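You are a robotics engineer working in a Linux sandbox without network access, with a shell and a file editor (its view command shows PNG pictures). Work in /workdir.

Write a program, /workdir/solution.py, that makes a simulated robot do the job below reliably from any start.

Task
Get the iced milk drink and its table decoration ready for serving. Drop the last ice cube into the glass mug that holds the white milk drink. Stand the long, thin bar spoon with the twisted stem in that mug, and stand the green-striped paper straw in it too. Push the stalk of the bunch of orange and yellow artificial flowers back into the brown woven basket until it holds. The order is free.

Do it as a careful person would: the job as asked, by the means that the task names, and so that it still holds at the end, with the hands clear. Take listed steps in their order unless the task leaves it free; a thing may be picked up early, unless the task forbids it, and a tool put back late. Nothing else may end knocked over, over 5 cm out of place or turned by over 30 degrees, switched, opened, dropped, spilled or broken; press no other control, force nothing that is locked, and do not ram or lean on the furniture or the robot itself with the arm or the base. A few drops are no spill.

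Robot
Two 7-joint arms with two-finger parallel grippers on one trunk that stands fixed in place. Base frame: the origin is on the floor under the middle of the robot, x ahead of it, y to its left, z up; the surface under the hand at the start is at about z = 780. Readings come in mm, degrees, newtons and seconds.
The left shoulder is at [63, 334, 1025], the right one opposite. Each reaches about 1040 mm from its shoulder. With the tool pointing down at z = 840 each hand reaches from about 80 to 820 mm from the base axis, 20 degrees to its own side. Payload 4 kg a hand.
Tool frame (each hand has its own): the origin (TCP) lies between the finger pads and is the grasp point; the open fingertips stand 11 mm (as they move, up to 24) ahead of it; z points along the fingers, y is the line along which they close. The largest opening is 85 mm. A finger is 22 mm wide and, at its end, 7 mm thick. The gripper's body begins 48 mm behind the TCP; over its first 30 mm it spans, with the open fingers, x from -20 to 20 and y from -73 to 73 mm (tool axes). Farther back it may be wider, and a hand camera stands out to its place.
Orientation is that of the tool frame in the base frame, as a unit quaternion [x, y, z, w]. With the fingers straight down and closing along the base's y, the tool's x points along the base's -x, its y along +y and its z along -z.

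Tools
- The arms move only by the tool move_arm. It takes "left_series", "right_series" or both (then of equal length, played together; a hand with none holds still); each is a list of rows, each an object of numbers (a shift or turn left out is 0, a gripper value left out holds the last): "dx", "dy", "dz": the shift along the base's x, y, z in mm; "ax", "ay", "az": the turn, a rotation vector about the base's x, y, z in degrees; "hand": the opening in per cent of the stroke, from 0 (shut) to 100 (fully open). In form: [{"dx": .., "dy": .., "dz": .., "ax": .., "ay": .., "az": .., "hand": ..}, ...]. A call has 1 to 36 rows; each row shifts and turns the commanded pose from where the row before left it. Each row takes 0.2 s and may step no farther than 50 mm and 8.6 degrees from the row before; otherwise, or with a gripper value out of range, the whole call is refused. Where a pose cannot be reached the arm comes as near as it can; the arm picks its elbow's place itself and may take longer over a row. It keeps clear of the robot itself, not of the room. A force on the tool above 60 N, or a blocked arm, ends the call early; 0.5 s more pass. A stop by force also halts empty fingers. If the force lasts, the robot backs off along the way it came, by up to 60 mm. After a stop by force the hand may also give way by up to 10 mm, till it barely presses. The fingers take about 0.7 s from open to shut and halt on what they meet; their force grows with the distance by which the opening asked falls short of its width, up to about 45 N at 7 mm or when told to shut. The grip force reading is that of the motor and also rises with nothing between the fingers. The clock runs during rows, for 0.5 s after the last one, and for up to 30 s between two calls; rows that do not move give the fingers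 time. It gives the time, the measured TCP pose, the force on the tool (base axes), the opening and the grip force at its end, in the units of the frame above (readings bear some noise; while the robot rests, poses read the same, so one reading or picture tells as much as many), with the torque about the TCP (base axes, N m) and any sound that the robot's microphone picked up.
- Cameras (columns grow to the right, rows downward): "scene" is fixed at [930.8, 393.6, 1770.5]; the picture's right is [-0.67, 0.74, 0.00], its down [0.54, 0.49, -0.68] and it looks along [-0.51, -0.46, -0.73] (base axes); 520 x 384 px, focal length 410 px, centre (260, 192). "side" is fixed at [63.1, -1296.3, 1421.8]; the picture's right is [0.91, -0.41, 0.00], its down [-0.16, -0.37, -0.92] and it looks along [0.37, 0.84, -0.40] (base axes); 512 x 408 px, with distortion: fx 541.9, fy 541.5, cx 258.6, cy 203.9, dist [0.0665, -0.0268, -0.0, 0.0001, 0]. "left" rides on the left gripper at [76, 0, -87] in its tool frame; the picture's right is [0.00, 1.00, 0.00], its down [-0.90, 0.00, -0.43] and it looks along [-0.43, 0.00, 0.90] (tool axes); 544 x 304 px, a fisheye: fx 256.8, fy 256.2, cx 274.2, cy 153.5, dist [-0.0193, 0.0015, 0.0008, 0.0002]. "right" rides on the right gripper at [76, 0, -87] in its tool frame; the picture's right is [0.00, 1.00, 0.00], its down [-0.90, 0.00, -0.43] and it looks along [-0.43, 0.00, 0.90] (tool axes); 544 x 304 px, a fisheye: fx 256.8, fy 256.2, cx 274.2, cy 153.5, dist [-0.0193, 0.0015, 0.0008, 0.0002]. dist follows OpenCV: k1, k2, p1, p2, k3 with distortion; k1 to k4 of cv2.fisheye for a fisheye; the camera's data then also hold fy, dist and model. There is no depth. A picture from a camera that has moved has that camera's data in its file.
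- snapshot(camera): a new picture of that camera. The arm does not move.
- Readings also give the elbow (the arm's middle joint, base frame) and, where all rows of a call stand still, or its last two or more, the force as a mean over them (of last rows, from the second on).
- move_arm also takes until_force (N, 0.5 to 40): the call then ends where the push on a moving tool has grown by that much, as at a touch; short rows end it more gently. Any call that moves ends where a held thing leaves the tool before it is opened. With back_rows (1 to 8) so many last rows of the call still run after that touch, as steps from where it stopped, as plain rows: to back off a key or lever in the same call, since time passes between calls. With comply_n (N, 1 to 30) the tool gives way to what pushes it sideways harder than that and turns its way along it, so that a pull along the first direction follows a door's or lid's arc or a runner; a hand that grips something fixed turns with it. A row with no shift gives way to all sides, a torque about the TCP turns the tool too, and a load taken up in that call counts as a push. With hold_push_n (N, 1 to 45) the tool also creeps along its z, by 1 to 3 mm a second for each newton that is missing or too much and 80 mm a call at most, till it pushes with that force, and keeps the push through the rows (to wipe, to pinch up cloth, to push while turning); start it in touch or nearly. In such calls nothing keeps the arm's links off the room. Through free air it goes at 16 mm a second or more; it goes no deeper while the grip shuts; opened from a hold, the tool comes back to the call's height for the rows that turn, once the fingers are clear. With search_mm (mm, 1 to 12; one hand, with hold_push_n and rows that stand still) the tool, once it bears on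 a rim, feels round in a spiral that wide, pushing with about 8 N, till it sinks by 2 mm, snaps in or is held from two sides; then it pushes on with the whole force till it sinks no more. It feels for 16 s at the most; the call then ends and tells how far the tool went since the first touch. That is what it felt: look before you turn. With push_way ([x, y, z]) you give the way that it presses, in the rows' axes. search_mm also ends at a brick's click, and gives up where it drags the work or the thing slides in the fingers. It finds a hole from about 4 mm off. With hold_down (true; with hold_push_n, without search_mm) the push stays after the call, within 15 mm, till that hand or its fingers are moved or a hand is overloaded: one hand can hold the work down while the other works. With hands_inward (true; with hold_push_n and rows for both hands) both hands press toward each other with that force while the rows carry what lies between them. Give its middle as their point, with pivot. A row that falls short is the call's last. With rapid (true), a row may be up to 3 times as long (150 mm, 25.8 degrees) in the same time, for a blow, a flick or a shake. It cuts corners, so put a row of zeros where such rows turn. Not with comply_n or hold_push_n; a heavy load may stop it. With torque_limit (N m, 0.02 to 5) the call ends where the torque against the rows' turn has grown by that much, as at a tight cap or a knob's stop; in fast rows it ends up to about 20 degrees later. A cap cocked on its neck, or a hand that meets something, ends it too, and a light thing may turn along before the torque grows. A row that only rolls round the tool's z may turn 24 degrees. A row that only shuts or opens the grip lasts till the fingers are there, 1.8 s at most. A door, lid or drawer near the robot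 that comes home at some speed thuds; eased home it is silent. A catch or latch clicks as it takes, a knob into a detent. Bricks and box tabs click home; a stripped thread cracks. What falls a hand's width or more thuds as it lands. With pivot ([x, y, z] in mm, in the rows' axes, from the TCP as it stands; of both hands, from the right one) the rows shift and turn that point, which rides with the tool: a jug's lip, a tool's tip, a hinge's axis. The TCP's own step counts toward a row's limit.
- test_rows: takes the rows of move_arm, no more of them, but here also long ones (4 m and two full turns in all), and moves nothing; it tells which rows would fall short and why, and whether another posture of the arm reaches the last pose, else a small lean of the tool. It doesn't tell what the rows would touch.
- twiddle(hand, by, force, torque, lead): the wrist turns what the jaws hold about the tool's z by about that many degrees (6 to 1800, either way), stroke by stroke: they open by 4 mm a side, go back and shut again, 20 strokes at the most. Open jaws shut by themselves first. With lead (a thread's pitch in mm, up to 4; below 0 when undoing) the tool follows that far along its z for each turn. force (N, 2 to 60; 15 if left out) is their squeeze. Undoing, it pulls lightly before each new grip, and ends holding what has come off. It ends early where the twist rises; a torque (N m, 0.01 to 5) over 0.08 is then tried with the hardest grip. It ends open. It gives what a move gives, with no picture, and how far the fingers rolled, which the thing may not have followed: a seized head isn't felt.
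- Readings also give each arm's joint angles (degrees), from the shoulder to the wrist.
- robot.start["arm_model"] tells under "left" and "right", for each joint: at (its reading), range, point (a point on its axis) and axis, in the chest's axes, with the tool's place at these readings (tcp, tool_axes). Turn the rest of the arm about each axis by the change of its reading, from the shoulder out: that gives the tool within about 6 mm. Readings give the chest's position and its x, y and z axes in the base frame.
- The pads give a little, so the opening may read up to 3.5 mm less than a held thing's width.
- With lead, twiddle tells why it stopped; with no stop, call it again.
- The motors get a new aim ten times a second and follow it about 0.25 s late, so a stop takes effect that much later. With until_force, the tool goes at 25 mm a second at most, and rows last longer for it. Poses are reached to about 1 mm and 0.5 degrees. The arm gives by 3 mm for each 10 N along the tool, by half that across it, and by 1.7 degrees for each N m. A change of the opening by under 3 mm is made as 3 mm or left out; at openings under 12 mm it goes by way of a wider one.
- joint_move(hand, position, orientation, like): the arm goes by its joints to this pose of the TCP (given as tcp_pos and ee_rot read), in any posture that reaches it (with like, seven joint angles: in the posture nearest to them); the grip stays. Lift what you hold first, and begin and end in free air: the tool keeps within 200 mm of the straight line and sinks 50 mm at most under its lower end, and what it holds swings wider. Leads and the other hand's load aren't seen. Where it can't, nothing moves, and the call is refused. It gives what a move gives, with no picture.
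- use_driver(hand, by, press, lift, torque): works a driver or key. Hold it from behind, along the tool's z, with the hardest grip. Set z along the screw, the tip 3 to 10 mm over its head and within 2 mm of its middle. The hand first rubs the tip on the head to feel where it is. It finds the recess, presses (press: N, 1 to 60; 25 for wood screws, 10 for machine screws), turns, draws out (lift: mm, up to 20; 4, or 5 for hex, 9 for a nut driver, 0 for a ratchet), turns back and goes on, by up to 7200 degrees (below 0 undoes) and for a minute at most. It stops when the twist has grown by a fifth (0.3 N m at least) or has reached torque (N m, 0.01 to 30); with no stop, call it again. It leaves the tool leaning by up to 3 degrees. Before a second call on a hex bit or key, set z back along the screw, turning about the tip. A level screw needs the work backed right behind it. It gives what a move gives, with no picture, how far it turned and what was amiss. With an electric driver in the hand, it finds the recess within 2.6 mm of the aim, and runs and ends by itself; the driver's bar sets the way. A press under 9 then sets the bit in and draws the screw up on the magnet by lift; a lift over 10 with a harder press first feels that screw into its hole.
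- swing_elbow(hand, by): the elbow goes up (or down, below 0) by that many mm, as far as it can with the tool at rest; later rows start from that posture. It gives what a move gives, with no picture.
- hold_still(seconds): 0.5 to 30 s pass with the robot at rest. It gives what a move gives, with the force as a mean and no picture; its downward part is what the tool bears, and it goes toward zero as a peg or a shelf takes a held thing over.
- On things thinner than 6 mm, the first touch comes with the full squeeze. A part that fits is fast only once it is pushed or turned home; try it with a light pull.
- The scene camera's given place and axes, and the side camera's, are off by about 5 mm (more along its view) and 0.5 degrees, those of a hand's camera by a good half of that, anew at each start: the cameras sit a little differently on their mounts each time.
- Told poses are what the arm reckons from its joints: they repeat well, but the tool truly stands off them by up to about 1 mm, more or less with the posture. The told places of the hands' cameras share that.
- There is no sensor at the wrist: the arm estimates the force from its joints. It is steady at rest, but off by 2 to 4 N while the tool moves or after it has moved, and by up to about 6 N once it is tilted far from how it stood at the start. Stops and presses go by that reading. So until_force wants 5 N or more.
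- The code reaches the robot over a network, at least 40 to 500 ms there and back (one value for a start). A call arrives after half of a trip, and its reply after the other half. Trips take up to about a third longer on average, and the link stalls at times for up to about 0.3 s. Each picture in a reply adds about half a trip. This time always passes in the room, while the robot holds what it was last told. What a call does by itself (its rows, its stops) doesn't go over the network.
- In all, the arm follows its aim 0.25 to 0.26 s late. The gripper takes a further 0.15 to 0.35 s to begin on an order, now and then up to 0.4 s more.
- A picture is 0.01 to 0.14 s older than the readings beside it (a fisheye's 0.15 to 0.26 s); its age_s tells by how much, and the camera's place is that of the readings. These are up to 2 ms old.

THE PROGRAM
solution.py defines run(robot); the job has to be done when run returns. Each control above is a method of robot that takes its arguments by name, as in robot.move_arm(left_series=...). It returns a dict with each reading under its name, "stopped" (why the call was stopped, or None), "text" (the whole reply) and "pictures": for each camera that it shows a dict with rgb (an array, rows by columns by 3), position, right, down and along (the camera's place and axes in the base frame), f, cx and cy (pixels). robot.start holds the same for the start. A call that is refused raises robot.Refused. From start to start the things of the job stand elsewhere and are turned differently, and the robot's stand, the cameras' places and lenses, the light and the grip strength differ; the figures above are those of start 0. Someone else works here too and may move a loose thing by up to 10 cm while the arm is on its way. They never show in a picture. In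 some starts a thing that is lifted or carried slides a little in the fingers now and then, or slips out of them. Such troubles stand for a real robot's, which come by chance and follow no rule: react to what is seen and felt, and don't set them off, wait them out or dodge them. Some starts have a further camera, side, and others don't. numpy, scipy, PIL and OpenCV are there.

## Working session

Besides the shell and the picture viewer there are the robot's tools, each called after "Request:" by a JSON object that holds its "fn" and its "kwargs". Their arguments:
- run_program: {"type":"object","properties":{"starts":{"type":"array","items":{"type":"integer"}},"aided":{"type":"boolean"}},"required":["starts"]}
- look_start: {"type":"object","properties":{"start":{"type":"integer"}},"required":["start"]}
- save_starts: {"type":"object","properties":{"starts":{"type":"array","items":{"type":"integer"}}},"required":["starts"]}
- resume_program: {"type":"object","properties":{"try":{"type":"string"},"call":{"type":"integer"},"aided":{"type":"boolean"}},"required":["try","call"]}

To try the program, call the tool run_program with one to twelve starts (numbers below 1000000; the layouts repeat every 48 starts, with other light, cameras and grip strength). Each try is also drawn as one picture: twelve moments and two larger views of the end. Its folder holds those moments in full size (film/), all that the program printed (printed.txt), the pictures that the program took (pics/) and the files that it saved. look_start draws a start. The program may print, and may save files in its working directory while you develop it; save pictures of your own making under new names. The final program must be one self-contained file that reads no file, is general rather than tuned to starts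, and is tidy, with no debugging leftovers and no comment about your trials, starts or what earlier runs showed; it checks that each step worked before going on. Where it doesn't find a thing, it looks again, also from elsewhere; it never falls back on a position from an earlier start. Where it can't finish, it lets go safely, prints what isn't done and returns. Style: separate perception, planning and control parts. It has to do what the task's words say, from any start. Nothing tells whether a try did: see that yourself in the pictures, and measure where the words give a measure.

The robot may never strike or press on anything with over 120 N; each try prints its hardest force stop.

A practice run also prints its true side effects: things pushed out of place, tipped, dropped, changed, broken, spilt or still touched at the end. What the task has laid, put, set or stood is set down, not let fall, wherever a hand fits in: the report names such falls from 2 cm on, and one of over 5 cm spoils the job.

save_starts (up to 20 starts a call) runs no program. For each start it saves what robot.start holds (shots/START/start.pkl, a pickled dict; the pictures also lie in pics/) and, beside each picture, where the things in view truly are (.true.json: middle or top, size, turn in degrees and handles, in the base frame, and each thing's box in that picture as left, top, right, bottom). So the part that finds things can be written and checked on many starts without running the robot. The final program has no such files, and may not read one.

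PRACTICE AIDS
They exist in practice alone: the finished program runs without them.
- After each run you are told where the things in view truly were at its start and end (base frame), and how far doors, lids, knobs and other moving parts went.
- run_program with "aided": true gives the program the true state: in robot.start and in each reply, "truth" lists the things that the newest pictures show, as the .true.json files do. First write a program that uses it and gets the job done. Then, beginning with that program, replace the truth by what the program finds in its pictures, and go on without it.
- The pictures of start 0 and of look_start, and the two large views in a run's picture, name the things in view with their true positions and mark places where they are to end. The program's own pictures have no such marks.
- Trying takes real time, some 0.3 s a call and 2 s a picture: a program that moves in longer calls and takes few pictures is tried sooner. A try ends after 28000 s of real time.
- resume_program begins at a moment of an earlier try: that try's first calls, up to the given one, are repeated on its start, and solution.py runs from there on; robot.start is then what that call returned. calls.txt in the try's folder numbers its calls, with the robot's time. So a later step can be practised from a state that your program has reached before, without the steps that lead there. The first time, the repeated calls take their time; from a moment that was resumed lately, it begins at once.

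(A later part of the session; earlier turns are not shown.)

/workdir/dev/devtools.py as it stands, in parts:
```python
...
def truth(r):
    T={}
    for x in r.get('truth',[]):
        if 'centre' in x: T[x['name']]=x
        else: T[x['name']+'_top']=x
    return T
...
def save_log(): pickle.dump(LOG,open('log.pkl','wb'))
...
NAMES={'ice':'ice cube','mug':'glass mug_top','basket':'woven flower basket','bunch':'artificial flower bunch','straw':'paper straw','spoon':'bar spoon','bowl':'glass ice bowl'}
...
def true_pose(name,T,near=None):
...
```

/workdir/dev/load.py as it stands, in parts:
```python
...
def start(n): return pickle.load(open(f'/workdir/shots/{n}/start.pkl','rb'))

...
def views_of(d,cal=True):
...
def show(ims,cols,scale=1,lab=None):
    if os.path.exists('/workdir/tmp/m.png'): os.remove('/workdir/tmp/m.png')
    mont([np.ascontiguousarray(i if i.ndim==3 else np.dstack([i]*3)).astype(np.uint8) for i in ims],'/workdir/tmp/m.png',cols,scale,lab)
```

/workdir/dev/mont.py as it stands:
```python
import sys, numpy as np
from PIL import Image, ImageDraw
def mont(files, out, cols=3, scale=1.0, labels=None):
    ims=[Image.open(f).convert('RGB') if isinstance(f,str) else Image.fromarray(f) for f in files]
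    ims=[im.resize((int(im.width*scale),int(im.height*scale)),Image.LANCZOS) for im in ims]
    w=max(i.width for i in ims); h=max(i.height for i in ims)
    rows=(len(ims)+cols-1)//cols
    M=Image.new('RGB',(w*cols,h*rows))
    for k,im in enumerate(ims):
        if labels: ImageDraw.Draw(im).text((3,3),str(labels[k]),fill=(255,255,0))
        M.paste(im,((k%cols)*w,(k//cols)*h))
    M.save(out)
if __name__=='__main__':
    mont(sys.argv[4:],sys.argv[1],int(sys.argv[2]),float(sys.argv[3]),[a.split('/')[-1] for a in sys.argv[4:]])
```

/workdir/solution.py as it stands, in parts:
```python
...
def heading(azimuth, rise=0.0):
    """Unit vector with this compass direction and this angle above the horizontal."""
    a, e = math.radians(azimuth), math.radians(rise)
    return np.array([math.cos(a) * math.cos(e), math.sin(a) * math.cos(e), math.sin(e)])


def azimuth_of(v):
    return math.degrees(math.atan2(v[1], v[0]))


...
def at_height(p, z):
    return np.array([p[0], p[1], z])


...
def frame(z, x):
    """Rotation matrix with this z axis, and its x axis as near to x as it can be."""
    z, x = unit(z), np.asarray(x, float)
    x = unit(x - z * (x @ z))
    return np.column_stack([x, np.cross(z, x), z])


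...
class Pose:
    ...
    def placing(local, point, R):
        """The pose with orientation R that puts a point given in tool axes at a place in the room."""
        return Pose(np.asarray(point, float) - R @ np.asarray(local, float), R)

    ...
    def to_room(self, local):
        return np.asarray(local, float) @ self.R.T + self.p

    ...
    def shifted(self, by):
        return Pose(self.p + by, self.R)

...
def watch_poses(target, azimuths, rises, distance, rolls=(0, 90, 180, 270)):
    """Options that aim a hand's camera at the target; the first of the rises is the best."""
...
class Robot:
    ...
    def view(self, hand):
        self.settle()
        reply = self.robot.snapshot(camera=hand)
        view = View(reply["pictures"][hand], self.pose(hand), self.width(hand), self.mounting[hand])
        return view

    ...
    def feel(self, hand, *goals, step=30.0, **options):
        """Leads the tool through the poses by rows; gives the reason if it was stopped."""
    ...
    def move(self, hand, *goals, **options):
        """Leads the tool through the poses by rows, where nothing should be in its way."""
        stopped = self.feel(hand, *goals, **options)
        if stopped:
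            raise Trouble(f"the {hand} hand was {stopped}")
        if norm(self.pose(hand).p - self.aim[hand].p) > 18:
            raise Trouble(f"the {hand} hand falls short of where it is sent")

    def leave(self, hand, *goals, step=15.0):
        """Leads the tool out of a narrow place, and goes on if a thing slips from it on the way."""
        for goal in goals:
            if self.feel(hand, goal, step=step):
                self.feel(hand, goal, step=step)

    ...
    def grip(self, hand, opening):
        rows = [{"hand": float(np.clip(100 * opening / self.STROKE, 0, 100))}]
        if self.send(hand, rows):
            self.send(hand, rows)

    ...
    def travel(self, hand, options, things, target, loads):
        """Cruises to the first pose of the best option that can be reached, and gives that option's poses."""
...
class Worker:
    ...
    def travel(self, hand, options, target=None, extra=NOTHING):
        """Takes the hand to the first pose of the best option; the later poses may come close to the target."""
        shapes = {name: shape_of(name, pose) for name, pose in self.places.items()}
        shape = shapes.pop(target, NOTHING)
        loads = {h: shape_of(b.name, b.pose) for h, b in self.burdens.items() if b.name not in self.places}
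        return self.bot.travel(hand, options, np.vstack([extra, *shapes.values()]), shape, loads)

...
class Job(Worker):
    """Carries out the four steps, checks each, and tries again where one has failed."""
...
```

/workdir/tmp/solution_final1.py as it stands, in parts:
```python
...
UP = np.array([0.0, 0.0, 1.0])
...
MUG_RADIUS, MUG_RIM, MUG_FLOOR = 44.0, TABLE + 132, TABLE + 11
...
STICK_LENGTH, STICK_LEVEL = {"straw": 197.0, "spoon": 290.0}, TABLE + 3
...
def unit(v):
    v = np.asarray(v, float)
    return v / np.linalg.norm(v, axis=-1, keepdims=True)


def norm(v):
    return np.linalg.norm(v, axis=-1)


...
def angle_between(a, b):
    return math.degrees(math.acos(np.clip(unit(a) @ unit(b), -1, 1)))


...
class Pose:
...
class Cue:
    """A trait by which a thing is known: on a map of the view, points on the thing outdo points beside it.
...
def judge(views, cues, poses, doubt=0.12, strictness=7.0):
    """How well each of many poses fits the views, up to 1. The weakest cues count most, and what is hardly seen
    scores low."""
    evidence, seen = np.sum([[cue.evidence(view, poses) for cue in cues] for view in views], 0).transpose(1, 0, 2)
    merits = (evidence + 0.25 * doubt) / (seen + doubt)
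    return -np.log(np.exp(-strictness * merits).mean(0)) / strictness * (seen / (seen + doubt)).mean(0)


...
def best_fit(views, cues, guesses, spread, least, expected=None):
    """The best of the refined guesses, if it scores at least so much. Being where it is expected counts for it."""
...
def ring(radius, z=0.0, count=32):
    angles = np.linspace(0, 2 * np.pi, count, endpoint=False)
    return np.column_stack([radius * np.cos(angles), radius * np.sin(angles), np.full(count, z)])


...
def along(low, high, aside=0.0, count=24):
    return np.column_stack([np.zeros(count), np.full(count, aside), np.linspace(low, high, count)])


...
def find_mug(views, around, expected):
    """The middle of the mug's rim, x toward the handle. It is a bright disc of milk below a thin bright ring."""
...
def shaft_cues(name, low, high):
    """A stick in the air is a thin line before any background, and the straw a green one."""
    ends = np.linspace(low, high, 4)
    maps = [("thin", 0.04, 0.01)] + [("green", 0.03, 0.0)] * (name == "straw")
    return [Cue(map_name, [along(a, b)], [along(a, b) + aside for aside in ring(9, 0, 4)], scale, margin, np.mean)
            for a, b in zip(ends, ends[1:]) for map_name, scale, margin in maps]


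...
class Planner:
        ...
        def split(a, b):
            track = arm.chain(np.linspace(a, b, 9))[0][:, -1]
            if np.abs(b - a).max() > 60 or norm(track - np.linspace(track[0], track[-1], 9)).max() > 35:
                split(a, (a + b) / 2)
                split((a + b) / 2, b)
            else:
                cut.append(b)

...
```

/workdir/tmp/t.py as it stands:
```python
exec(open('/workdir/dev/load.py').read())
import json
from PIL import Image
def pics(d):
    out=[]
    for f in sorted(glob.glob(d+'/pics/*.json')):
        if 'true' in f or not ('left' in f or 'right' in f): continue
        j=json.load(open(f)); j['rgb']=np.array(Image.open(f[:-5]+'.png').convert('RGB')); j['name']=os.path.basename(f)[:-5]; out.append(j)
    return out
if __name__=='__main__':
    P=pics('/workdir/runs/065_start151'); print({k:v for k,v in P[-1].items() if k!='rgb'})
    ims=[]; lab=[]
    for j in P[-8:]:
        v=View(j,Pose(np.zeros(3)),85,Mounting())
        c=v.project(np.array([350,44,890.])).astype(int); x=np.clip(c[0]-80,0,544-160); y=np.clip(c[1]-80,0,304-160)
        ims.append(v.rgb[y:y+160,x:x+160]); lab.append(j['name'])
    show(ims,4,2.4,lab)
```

View /workdir/tmp/m.png

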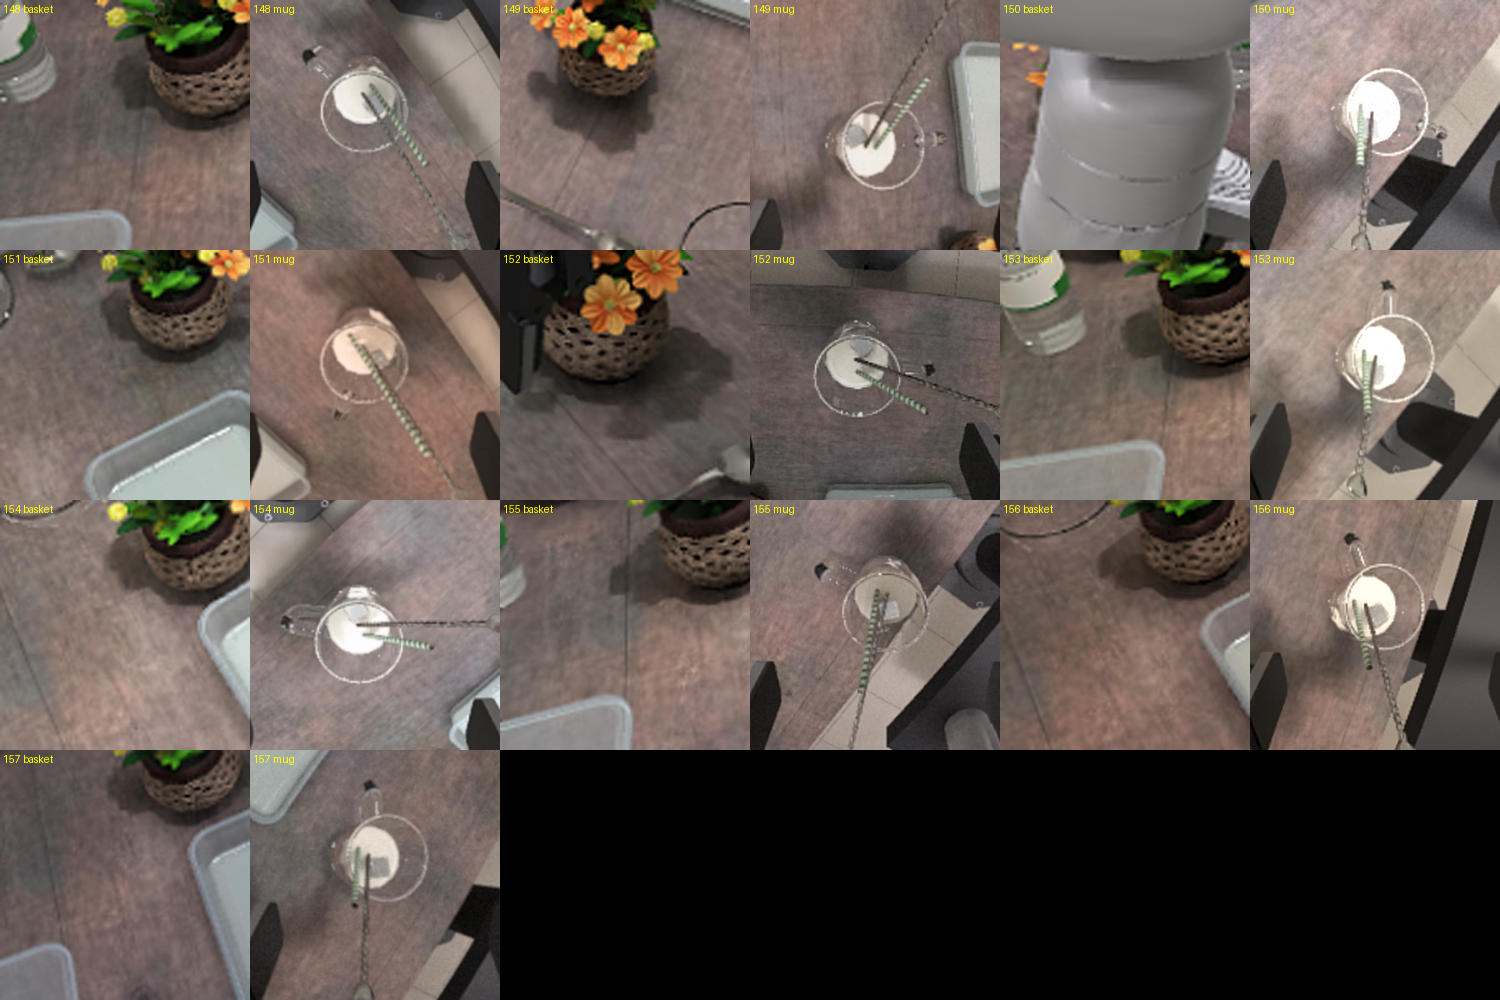

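```bash
cd /workdir; python3 dev/feet.py '05[2-6]*' | sed 's/ spoon z [^|]*//' | cut -c1-130
```

```text
052_start106| foot [-13 -17] z  5 az   0 lean 16 | foot [-25 -18] z  1 az  10 lean 27 | ice [12 15 44]
052_start107| foot [-17 -19] z  7 az  -4 lean 17 | foot [-26 -14] z  1 az   8 lean 27 | ice [ 6 18 44]
053_start104| foot [-14 -21] z  5 az   1 lean 16 | foot [-25 -19] z  1 az  10 lean 26 | ice [12 17 44]
053_start105| foot [-13 -19] z  5 az   0 lean 16 | foot [-32  -8] z 29 az  -1 lean 36 | ice [14 20 43]
053_start113| foot [-15 -23] z  3 az   1 lean 17 | foot [-24 -18] z  1 az  22 lean 25 | ice [19  9 44]
053_start114| foot [-13  21] z  4 az  -2 lean 16 | foot [-26  15] z  1 az  -2 lean 26 | ice [16 10 44]
053_start115| foot [-14 -20] z  5 az   0 lean 17 | foot [-25 -16] z  1 az   8 lean 27 | ice [14 15 44]
053_start116| foot [-13 -21] z  4 az   0 lean 17 | foot [-24 -19] z  1 az  10 lean 26 | ice [10 16 44]
053_start117| foot [-14  16] z  5 az   0 lean 17 | foot [-26  16] z  1 az  -4 lean 26 | ice [18  6 44]
053_start118| foot [-16 -20] z  3 az   4 lean 17 | foot [-23 -19] z  1 az  12 lean 26 | ice [14 15 44]
053_start120| foot [-17 -20] z  5 az   2 lean 17 | foot [-22 -19] z  0 az  11 lean 26 | ice [14 15 44]
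053_start131| foot [-12 -22] z  4 az   1 lean 16 | foot [-23 -17] z  0 az  10 lean 26 | ice [10 18 44]
054_start104| foot [-12 -21] z  5 az  -1 lean 16 | foot [-23 -19] z  0 az  10 lean 26 | ice [16 13 44]
054_start112| foot [-14 -18] z  4 az  -1 lean 16 | foot [-23 -18] z  0 az   9 lean 26 | ice [19  4 44]
054_start115| foot [-13 -20] z  4 az   0 lean 16 | foot [-21 -19] z  0 az  12 lean 25 | ice [14 14 44]
054_start116| foot [-15 -18] z  6 az  -1 lean 18 | foot [-25 -18] z  1 az   8 lean 27 | ice [19  6 44]
054_start119| foot [-15  20] z  4 az   4 lean 17 | foot [-23  19] z  1 az -13 lean 26 | ice [20 -6 44]
054_start121| foot [-11 -20] z  3 az  -1 lean 15 | foot [-21 -20] z  0 az  17 lean 24 | ice [13 16 44]
054_start122| foot [-14 -21] z  3 az   0 lean 17 | foot [-21 -21] z  1 az  14 lean 26 | ice [14 13 44]
054_start123| foot [-14 -21] z  4 az   1 lean 16 | foot [-24 -19] z  1 az  10 lean 26 | ice [18 -5 44]
055_start124| foot [-13 -18] z  3 az   0 lean 16 | foot [-25 -17] z  1 az   9 lean 27 | ice [18  5 44]
055_start125| foot [-12  20] z  4 az   1 lean 15 | foot [-33   3] z 34 az   1 lean 38 | ice [24  5 42]
055_start126| foot [-13 -24] z  3 az  -1 lean 16 | foot [-19 -23] z  1 az  26 lean 24 | ice [11 11 44]
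055_start127| foot [-13 -24] z  3 az   0 lean 16 | foot [-19 -23] z  0 az  18 lean 24 | ice [12 15 44]
055_start128| foot [-18 -18] z  2 az  -1 lean 18 | foot [-24 -16] z  0 az   1 lean 25 | ice [18  6 44]
055_start129| foot [-16  25] z  3 az  -1 lean 17 | foot [-17  25] z  0 az -17 lean 23 | ice [16  5 44]
055_start130| foot [-16  17] z  1 az   2 lean 16 | foot [-25  16] z  1 az   1 lean 26 | ice [15 11 44]
055_start132| foot [ -9 -19] z 13 az   2 lean 14 | foot [-22 -20] z  1 az   9 lean 26 | ice [18 -9 44]
055_start133| foot [-12 -22] z  5 az  -1 lean 16 | foot [-20 -23] z  1 az  15 lean 25 | ice [19  2 44]
055_start134| foot [-14 -20] z  2 az   0 lean 16 | foot [-21 -22] z  1 az  16 lean 26 | ice [ 9 16 44]
055_start135| foot [-13  22] z  5 az   1 lean 16 | foot [-26  20] z 26 az -10 lean 33 | ice [-24   4  47]
055_start136| foot [-13  23] z  5 az  -1 lean 16 | foot [-18  22] z  0 az -15 lean 24 | ice [17  6 44]
056_start105| foot [-20 -17] z  8 az   0 lean 21 | foot [-24 -17] z  0 az   8 lean 26 | ice [11 16 44]
056_start113| foot [-25 -15] z  3 az -14 lean 22 | foot [-26 -13] z  0 az  -3 lean 26 | ice [17 10 44]
056_start125| foot [-19  20] z  2 az   1 lean 20 | foot [-23  17] z  0 az  -9 lean 26 | ice [19 -1 44]
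056_start127| foot [-19  15] z  1 az   1 lean 20 | foot [-26  12] z  0 az  -2 lean 26 | ice [19  8 44]
056_start137| foot [-19 -20] z  3 az   0 lean 21 | foot [-24 -19] z  1 az   7 lean 26 | ice [14 14 44]
056_start138| foot [-22 -18] z  2 az   1 lean 22 | foot [-24 -16] z  0 az   9 lean 26 | ice [17 10 44]
056_start139| foot [-17  17] z  5 az   2 lean 20 | foot [-27  14] z  0 az   0 lean 26 | ice [18 10 44]
056_start140| foot [-24 -15] z  2 az -13 lean 22 | foot [-25 -13] z  0 az -12 lean 23 | ice [ 7 16 44]
056_start141| foot [-15 -20] z  3 az   1 lean 20 | foot [-27 -15] z  1 az   8 lean 27 | ice [20 -4 44]
056_start142| foot [-22  15] z  2 az  13 lean 20 | foot [-27  13] z  0 az  -1 lean 26 | ice [18 11 44]
056_start99| foot [-17 -18] z  3 az   1 lean 19 | foot [-25 -17] z  1 az   8 lean 27 | ice [12 18 44]
```

```bash
cd /workdir; cat > tmp/t3.py <<'EOF'
import sys; sys.argv=sys.argv[:2]
src=open('/workdir/tmp/t.py').read().split("if __name__")[0]; exec(src)
B={148:(868,-131),149:(579,-230),150:(864,-100),151:(581,-221),152:(659,-213),153:(938,-120),154:(798,-160),155:(848,-127),156:(695,-196),157:(763,-171)}
ims=[];lab=[]
for s,b in B.items():
    im=np.array(Image.open(f'/workdir/runs/065_start{s}/film.png').convert('RGB'))
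    ims.append(im[600:1000,49:591]); lab.append(str(s))
show(ims,4,0.72,lab)
EOF
python3 tmp/t3.py
```

```text
(no output)
```

View /workdir/tmp/m.png

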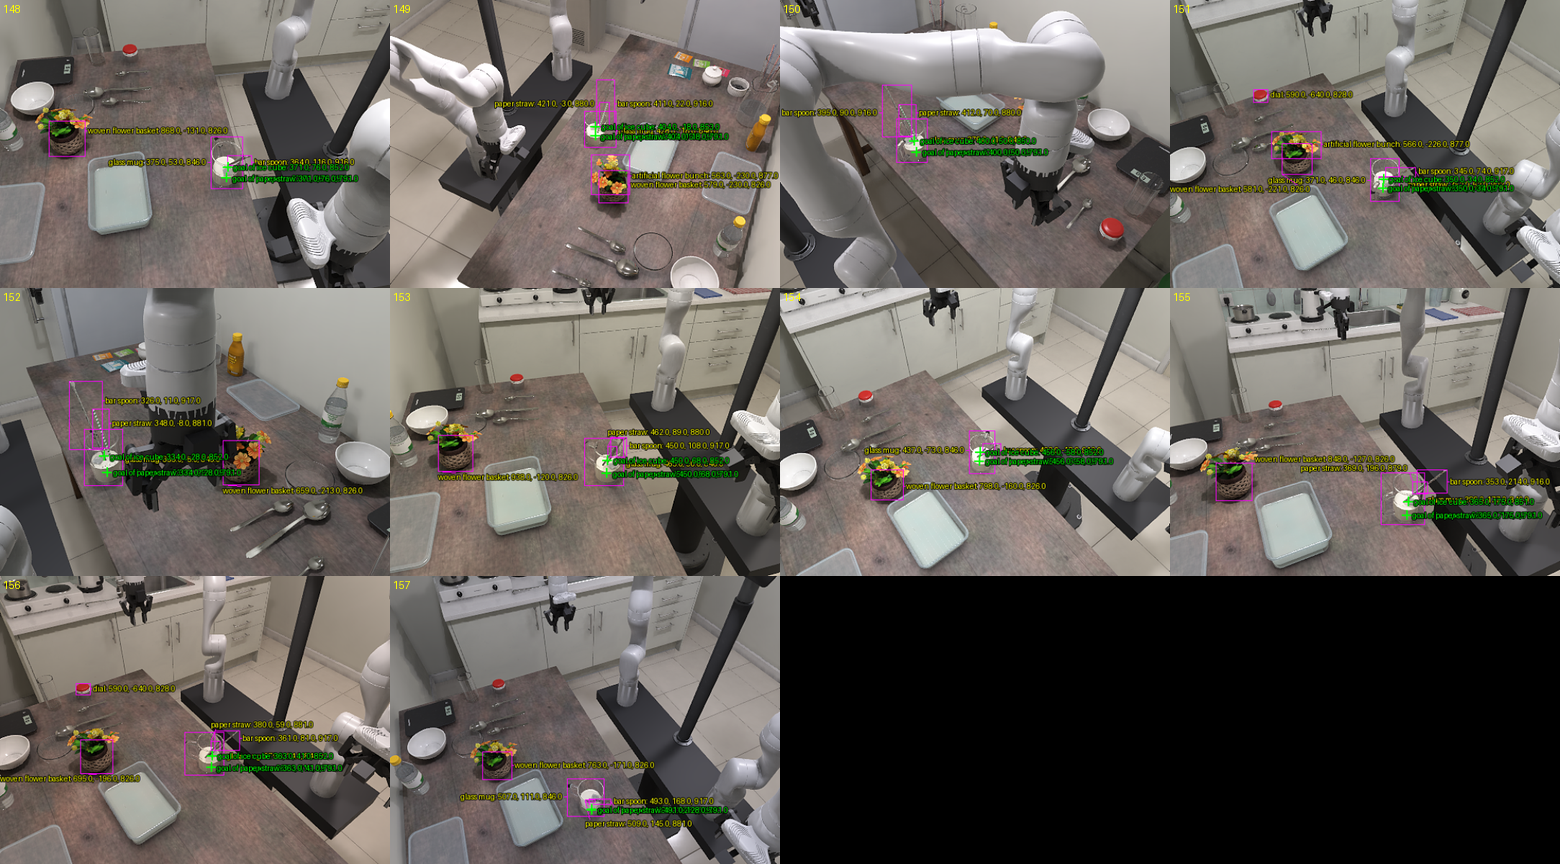

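Request:
{"fn": "save_starts", "kwargs": {"starts": [151,146,125,105,135]}}

```text
shots/151: start.pkl, pics/000_scene.true.json, pics/000_right.true.json, pics/000_left.true.json, pics/000_side.true.json
shots/146: start.pkl, pics/000_scene.true.json, pics/000_right.true.json, pics/000_left.true.json, pics/000_side.true.json
shots/125: start.pkl, pics/000_scene.true.json, pics/000_right.true.json, pics/000_left.true.json, pics/000_side.true.json
shots/105: start.pkl, pics/000_scene.true.json, pics/000_right.true.json, pics/000_left.true.json, pics/000_side.true.json
shots/135: start.pkl, pics/000_scene.true.json, pics/000_right.true.json, pics/000_left.true.json, pics/000_side.true.json
```

```bash
cd /workdir; for r in 065_start151 064_start146 055_start125 053_start105 055_start135; do echo $r $(tail -9 runs/$r/calls.txt | tr '\n' ';'); done
```

```text
065_start151 251 514.6 s move_arm;252 517.1 s joint_move;253 518.5 s hold_still;254 518.8 s snapshot;255 521.6 s joint_move;256 522.8 s hold_still;257 523.1 s snapshot;258 528.6 s joint_move;259 531.2 s joint_move;
064_start146 325 586.8 s joint_move;326 588.0 s hold_still;327 588.2 s snapshot;328 591.2 s joint_move;329 593.2 s joint_move;330 594.4 s hold_still;331 594.6 s snapshot;332 600.1 s joint_move;333 602.4 s joint_move;
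055_start125 287 544.5 s move_arm;288 546.2 s joint_move;289 547.5 s hold_still;290 547.7 s snapshot;291 550.2 s joint_move;292 551.5 s hold_still;293 551.7 s snapshot;294 557.5 s joint_move;295 559.9 s joint_move;
053_start105 333 618.9 s joint_move;334 620.2 s hold_still;335 620.4 s snapshot;336 622.8 s joint_move;337 624.9 s joint_move;338 626.2 s hold_still;339 626.5 s snapshot;340 630.9 s joint_move;341 632.6 s joint_move;
055_start135 293 573.3 s joint_move;294 574.5 s hold_still;295 574.7 s snapshot;296 577.7 s joint_move;297 580.2 s joint_move;298 581.4 s hold_still;299 581.6 s snapshot;300 586.9 s joint_move;301 588.9 s joint_move;
```

```bash
cd /workdir; mkdir -p tmp/src_final1 && cp src/*.py tmp/src_final1/; cat > tmp/t4.py <<'EOF'
exec(open('/workdir/dev/load.py').read())
def fit(views,mug,feet,name='straw'):
    feet, rests = np.moveaxis(list(itertools.product(feet, ring(MUG_RADIUS - 6, 0, 120))), 1, 0)
    z = unit(rests - feet); y = unit(np.cross(UP, z))
    poses = Pose(mug.p + feet, np.stack([np.cross(y, z), y, z], -1))[z[:, 2] < 0.98]
    cues = shaft_cues(name, 110, STICK_LENGTH[name] - 12)
    cues += [Cue("green_nearby", [along(low, low + 55)], None, 0.02, 0.085) for low in (70, 125)]
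    scores = np.concatenate([judge(views, cues, poses[part]) for part in np.array_split(np.arange(len(poses.p)), 8)])
    spread = np.diag([1.5, 1.5, 0, 0.7, 0.7, 0])[[0, 1, 3, 4]]
    best_fit(views, cues, [poses[i] for i in np.argsort(-scores)[:3]], spread, 0.13, None)
    s,p=best_fit.fits[0]; return '%.2f lean %2d r %2d'%(s,angle_between(p.z,UP),norm((p.p-mug.p)[:2]))
for d in sorted(glob.glob('/workdir/runs/05[3-6]*')+glob.glob('/workdir/runs/064*')):
    if not os.path.exists(d+'/log.pkl'): continue
    V=views_of(d); k=max([v.k for v in V if v.tag=='left straw'],default=None)
    if k is None: continue
    W=[v for v in V[k+1:k+3] if v.tag=='inspect']; T={}
    for v in V[:k+3]: T.update(v.truth)
    mug=find_mug(W,np.array(T[NAMES['mug']]['top'],float),None)
    z=T[NAMES['straw']]['centre'][2]
    print(d[14:],z,'HIGH' if z>890 else '    ','| floor',fit(W,mug,np.vstack([ring(r,MUG_FLOOR-MUG_RIM,r) for r in (29,20,10)])),'| raised',fit(W,mug,ring(32,MUG_FLOOR-MUG_RIM+30,32)),flush=True)
EOF
time python3 tmp/t4.py
```

```text
053_start104 880.0      | floor 0.57 lean 19 r 26 | raised 0.48 lean 32 r 33
053_start105 899.0 HIGH | floor 0.31 lean 30 r 34 | raised 0.58 lean 36 r 31
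053_start113 881.0      | floor 0.38 lean 11 r 22 | raised 0.22 lean 11 r 28
053_start114 880.0      | floor 0.46 lean 23 r 28 | raised 0.48 lean 26 r 29
053_start115 879.0      | floor 0.50 lean 25 r 28 | raised 0.46 lean 28 r 28
053_start116 880.0      | floor 0.41 lean 23 r 27 | raised 0.45 lean 30 r 28
053_start117 880.0      | floor 0.56 lean 13 r  8 | raised 0.22 lean 21 r 27
053_start118 880.0      | floor 0.46 lean 25 r 29 | raised 0.43 lean 33 r 33
053_start120 880.0      | floor 0.30 lean 26 r 30 | raised 0.30 lean 29 r 30
053_start131 880.0      | floor 0.62 lean 17 r 26 | raised 0.52 lean 31 r 29
054_start104 880.0      | floor 0.53 lean 21 r 26 | raised 0.40 lean 35 r 28
054_start112 880.0      | floor 0.49 lean 24 r 18 | raised 0.38 lean 28 r 29
054_start115 880.0      | floor 0.49 lean 19 r 28 | raised 0.42 lean 29 r 29
054_start116 880.0      | floor 0.38 lean 23 r 31 | raised 0.44 lean 21 r 30
054_start119 880.0      | floor 0.27 lean 14 r 11 | raised 0.31 lean 26 r 31
054_start121 881.0      | floor 0.67 lean 15 r 21 | raised 0.58 lean 14 r 30
054_start122 880.0      | floor 0.28 lean 19 r 32 | raised 0.21 lean 27 r 32
054_start123 880.0      | floor 0.63 lean 22 r 25 | raised 0.46 lean 33 r 35
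055_start124 880.0      | floor 0.29 lean 23 r 26 | raised 0.43 lean 28 r 30
055_start125 902.0 HIGH | floor 0.45 lean 25 r 23 | raised 0.40 lean 38 r 36
055_start126 881.0      | floor 0.30 lean 21 r 15 | raised 0.40 lean 17 r 37
055_start127 881.0      | floor 0.21 lean 24 r 16 | raised 0.23 lean 29 r 35
055_start128 880.0      | floor 0.46 lean 22 r 27 | raised 0.42 lean 25 r 29
055_start129 881.0      | floor 0.44 lean 22 r 26 | raised 0.41 lean 30 r 35
055_start130 880.0      | floor 0.50 lean 23 r 27 | raised 0.45 lean 28 r 29
055_start132 880.0      | floor 0.36 lean 23 r 28 | raised 0.33 lean 27 r 29
055_start133 881.0      | floor 0.66 lean 19 r 27 | raised 0.51 lean 32 r 33
055_start134 880.0      | floor 0.34 lean 26 r 32 | raised 0.36 lean 26 r 29
055_start135 899.0 HIGH | floor 0.55 lean 18 r 11 | raised 0.58 lean 33 r 27
055_start136 881.0      | floor 0.47 lean 25 r 34 | raised 0.47 lean 35 r 36
056_start105 879.0      | floor 0.38 lean 24 r 29 | raised 0.44 lean 30 r 29
056_start113 880.0      | floor 0.35 lean 24 r 27 | raised 0.31 lean 37 r 40
056_start125 880.0      | floor 0.56 lean 24 r 29 | raised 0.47 lean 33 r 34
056_start127 879.0      | floor 0.52 lean 22 r 17 | raised 0.42 lean 34 r 36
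056_start137 880.0      | floor 0.48 lean 23 r 30 | raised 0.41 lean 28 r 29
056_start138 879.0      | floor 0.43 lean 24 r 30 | raised 0.44 lean 30 r 30
056_start139 879.0      | floor 0.40 lean 24 r 26 | raised 0.32 lean 34 r 33
056_start140 881.0      | floor 0.62 lean 13 r 25 | raised 0.44 lean 13 r 27
056_start141 879.0      | floor 0.58 lean 24 r 28 | raised 0.51 lean 33 r 36
056_start142 879.0      | floor 0.42 lean 27 r 27 | raised 0.35 lean 24 r 26
056_start99 880.0      | floor 0.32 lean 14 r 32 | raised 0.31 lean 31 r 31
064_start128 881.0      | floor 0.53 lean 24 r 28 | raised 0.39 lean 23 r 34
064_start130 881.0      | floor 0.28 lean 24 r 26 | raised 0.29 lean 28 r 32
064_start131 880.0      | floor 0.62 lean 19 r 26 | raised 0.52 lean 31 r 31
064_start135 884.0      | floor 0.66 lean 25 r 21 | raised 0.61 lean 36 r 37
064_start144 879.0      | floor 0.58 lean 19 r 26 | raised 0.52 lean 32 r 30
064_start145 879.0      | floor 0.44 lean 27 r 31 | raised 0.58 lean 20 r 32
064_start146 901.0 HIGH | floor 0.46 lean 28 r 32 | raised 0.52 lean 35 r 26
064_start147 880.0      | floor 0.30 lean 21 r 26 | raised 0.34 lean 28 r 28
real	3m8.911s
user	3m3.645s
sys	0m2.732s
```

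```bash
cd /workdir; cat > tmp/exp2.py <<'EOF'
def state(job,tag):
    v=job.bot.view('left',tag); T=v.truth; m=at_height(job.places['mug'].p,791); s=tag; out={}
    for n,d in(('straw',2),('spoon',9)):
        t=T.get(NAMES[n]); L=STICK_LENGTH[n]
        if not t: continue
        c=np.array(t['centre'])-m; lo,hi=t['foot_top_z']; e=math.degrees(math.asin(min(1,(hi-lo-d)/L))); az=t['yaw'] if abs(t['yaw']-90)<90 else t['yaw']+180
        h=heading(az,e)*L/2; out[n]=Pose(m+c-h,frame(h,UP))
        s+=f" | {n} foot {np.round(c-h).astype(int)} lo {lo-790:.0f} top {np.round(c+h).astype(int)} az {az:.0f} lean {90-e:.0f}"
    if 'ice cube' in T: s+=f" ice {np.round(np.array(T['ice cube']['centre'])-m).astype(int)}"
    print(s); return out
def setup(robot,n):
    st=pickle.load(open(f'/workdir/shots/{n}/start.pkl','rb'))
    for k in ('arm_model','chest position','chest axes'): robot.start.setdefault(k,st[k])
    job=Job(robot); T=truth(st)
    for name in('mug','basket'):
        for f in glob.glob(f'/workdir/shots/{n}/pics/*.true.json'):
            j=json.load(open(f)); T.update(truth({'truth':j if isinstance(j,list) else next(x for x in j.values() if isinstance(x,list))}))
        job.places[name]=true_pose(name,T)
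    job.places['bunch']=Pose(job.places['basket'].p-UP*36)
    return job
import glob,json
EOF
python3 - <<'EOF'
import json,pickle
j=json.load(open('/workdir/shots/146/pics/000_scene.true.json')); print(type(j), str(j)[:500])
EOF
(cat src/*.py dev/devtools.py tmp/exp2.py; cat <<'EOF'
def run(robot):
    job=setup(robot,146); bot=job.bot; mug=job.places['mug']
    job.places['spoon']=Pose(mug.p+[-6,-29,-121],frame(heading(81,61),UP))
    spoon=job.places['spoon']
    bot.grip('right',40)
    R=frame(heading(azimuth_of(spoon.z),-20),UP)
    def way(R):
        at=Pose.placing([0,0,0],spoon.to_room([0,0,255]),R); back=at.shifted(-at.z*75)
        return [back.shifted(UP*100),back,at]
    away,back,at=job.travel('right',[(0,way(R))],'spoon')
    job.travel('left',watch_poses(mug.p+UP*50,[171,160,185],(45,35,55),320,(0,90,270)))
    state(job,'start')
    bot.move('right',back,at,step=12); state(job,'straddle')
    for side in (45,-45,60,-60,0):
        print(bot.feel('right',at.shifted(at.R[:,1]*side),step=6,until_force=10)); state(job,f'side {side}')
    bot.leave('right',back,away); state(job,'left')
    save_log()
EOF
) > solution.py; python3 -c "
exec(open('/workdir/solution.py').read())
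class R: start=pickle.load(open('/workdir/shots/146/start.pkl','rb'))
j=setup(R,146); print(j.places)"
```

```text
<class 'dict'> {'time_s': 0.0, 'things': [{'name': 'ice cube', 'centre': [872.0, -324.0, 796.0], 'size': [25.0, 25.0, 22.0], 'yaw': 143.0, 'tilt': 0, 'foot_top_z': [785.0, 807.0], 'box': [159, 146, 170, 153]}, {'name': 'glass mug', 'centre': [551.0, 9.0, 846.0], 'size': [137.0, 88.0, 132.0], 'yaw': -7.0, 'tilt': 0, 'foot_top_z': [780.0, 912.0], 'box': [219, 202, 284, 277]}, {'name': 'bar spoon', 'centre': [387.0, -325.0, 784.0], 'size': [290.0, 24.0, 7.0], 'yaw': -105.0, 'tilt': 0, 'foot_top_z': [780.0, 787.0]
{'mug': Pose(p=array([528.,  12., 912.]), R=array([[1., 0., 0.],
       [0., 1., 0.],
       [0., 0., 1.]])), 'basket': Pose(p=array([ 944., -150.,  842.]), R=array([[1., 0., 0.],
       [0., 1., 0.],
       [0., 0., 1.]])), 'bunch': Pose(p=array([ 944., -150.,  806.]), R=array([[1., 0., 0.],
       [0., 1., 0.],
       [0., 0., 1.]]))}
```

Request:
{"fn": "resume_program", "kwargs": {"try": "064_start146", "call": 333, "aided": true}}

```text
start 146: the program ran to its end; ended at 656 s after 30 calls; force stops 0; side effects: none; picture: runs/069_start146/film.png
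truly, at the start (base frame, mm): ice cube middle [872.0, -324.0, 796.0], turned 143.0 degrees; glass mug middle [551.0, 9.0, 846.0], turned -7.0 degrees; bar spoon middle [387.0, -325.0, 784.0], turned -105.0 degrees; glass mug top [528.0, 12.0, 791.0], turned -7.0 degrees; paper straw middle [537.0, -252.0, 783.0], turned 94.0 degrees; woven flower basket middle [944.0, -150.0, 826.0], turned 164.0 degrees; artificial flower bunch middle [528.0, 254.0, 836.0], turned -138.0 degrees
truly, at the end (base frame, mm): ice cube middle [504.0, 12.0, 834.0], turned -93.0 degrees; glass mug middle [551.0, 9.0, 846.0], turned -7.0 degrees; bar spoon middle [529.0, 52.0, 916.0], turned -88.0 degrees; glass mug top [528.0, 12.0, 791.0], turned -7.0 degrees; paper straw middle [511.0, 37.0, 903.0], turned -71.0 degrees; woven flower basket middle [948.0, -145.0, 826.0], turned 164.0 degrees; clear plastic tub middle [750.0, 50.0, 812.0], turned -88.0 degrees; coconut jelly middle [749.0, 50.0, 790.0]
truly, parts that move: golden syrup bottle flip lid turns from 0 (shut) to 150 (open) degrees: -0 at the start, -0 to -0 on the way, -0 at the end; dial turns from 0 (shut) to 355 (open) degrees: 0 at the start, 0 to 0 on the way, 0 at the end
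start | straw foot [ -6 -32  32] lo 33 top [  0  90 188] az 87 lean 38 | spoon foot [ -7 -34   2] lo -2 top [ 17 114 250] az 81 lean 31 ice [-20  14  43]
straddle | straw foot [ -6 -32  32] lo 33 top [  0  90 188] az 87 lean 38 | spoon foot [ -7 -34   2] lo -2 top [ 17 114 250] az 81 lean 31 ice [-19  15  43]
None
side 45 | straw foot [ -6 -32  32] lo 33 top [  0  90 188] az 87 lean 38 | spoon foot [-12 -33   0] lo -3 top [ 48 103 250] az 66 lean 31 ice [-22  10  43]
None
side -45 | straw foot [ -4 -32  32] lo 33 top [-16  86 190] az 96 lean 37 | spoon foot [  3 -34   0] lo -3 top [-17 114 250] az 98 lean 31 ice [-23   6  43]
None
side 60 | straw foot [ -4 -32  32] lo 33 top [-16  86 190] az 96 lean 37 | spoon foot [-13 -31   0] lo -3 top [ 67  91 252] az 57 lean 30 ice [-23   8  43]
None
side -60 | straw foot [  3 -33  35] lo 35 top [-37  83 189] az 109 lean 39 | spoon foot [  5 -34   1] lo -3 top [-35 108 251] az 106 lean 30 ice [-24  -1  42]
None
side 0 | straw foot [  3 -33  35] lo 35 top [-37  83 189] az 109 lean 39 | spoon foot [  4 -36   2] lo -2 top [ -2 116 248] az 92 lean 32 ice [-24  -1  43]
left | straw foot [  3 -33  35] lo 35 top [-37  83 189] az 109 lean 39 | spoon foot [  4 -36   2] lo -2 top [ -2 116 248] az 92 lean 32 ice [-24   1  43]
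```

```bash
cd /workdir; cp solution.py tmp/exp_rock.py; cp tmp/solution_final1.py solution.py
```

```text
(no output)
```

```bash
cd /workdir; cmp solution.py runs/065_start157/solution.py && echo "solution.py is the tested file"; grep -nE "open\(|pickle|truth|DEV|trial|print\(" solution.py; grep -nE "^\s*#" solution.py | grep -v "=====" ; tail -5 solution.py
```

```text
solution.py is the tested file
1632:            print(f"Giving up: {trouble}")
1634:        print("Not done: " + "; ".join(undone) if undone else "The drink and its decoration are ready.")
1649:            print(f"{name}: {missing}")
1659:            print(f"{name}: {trouble}")
1885:                print(f"bunch: {trouble}")
51:# Geometry
147:# Perception
471:# Mug, basket and ice cube ---------------------------------------------------------------
555:# Straw and spoon: the origin is the foot (the spoon's bowl), z runs along the stick ------
657:# The bunch: the origin is the stalk's tip, z runs along the stalk; its parts are balls (x, y, z, radius)
805:# Planning
1267:# Control
1608:# The job
1706:    # The ice cube ---------------------------------------------------------------------------
1719:    # The spoon and the straw ----------------------------------------------------------------
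1784:    # The bunch ------------------------------------------------------------------------------
        bot.leave(hand, back, back.shifted(UP * 80), step=10)


def run(robot):
    Job(robot).run()
```

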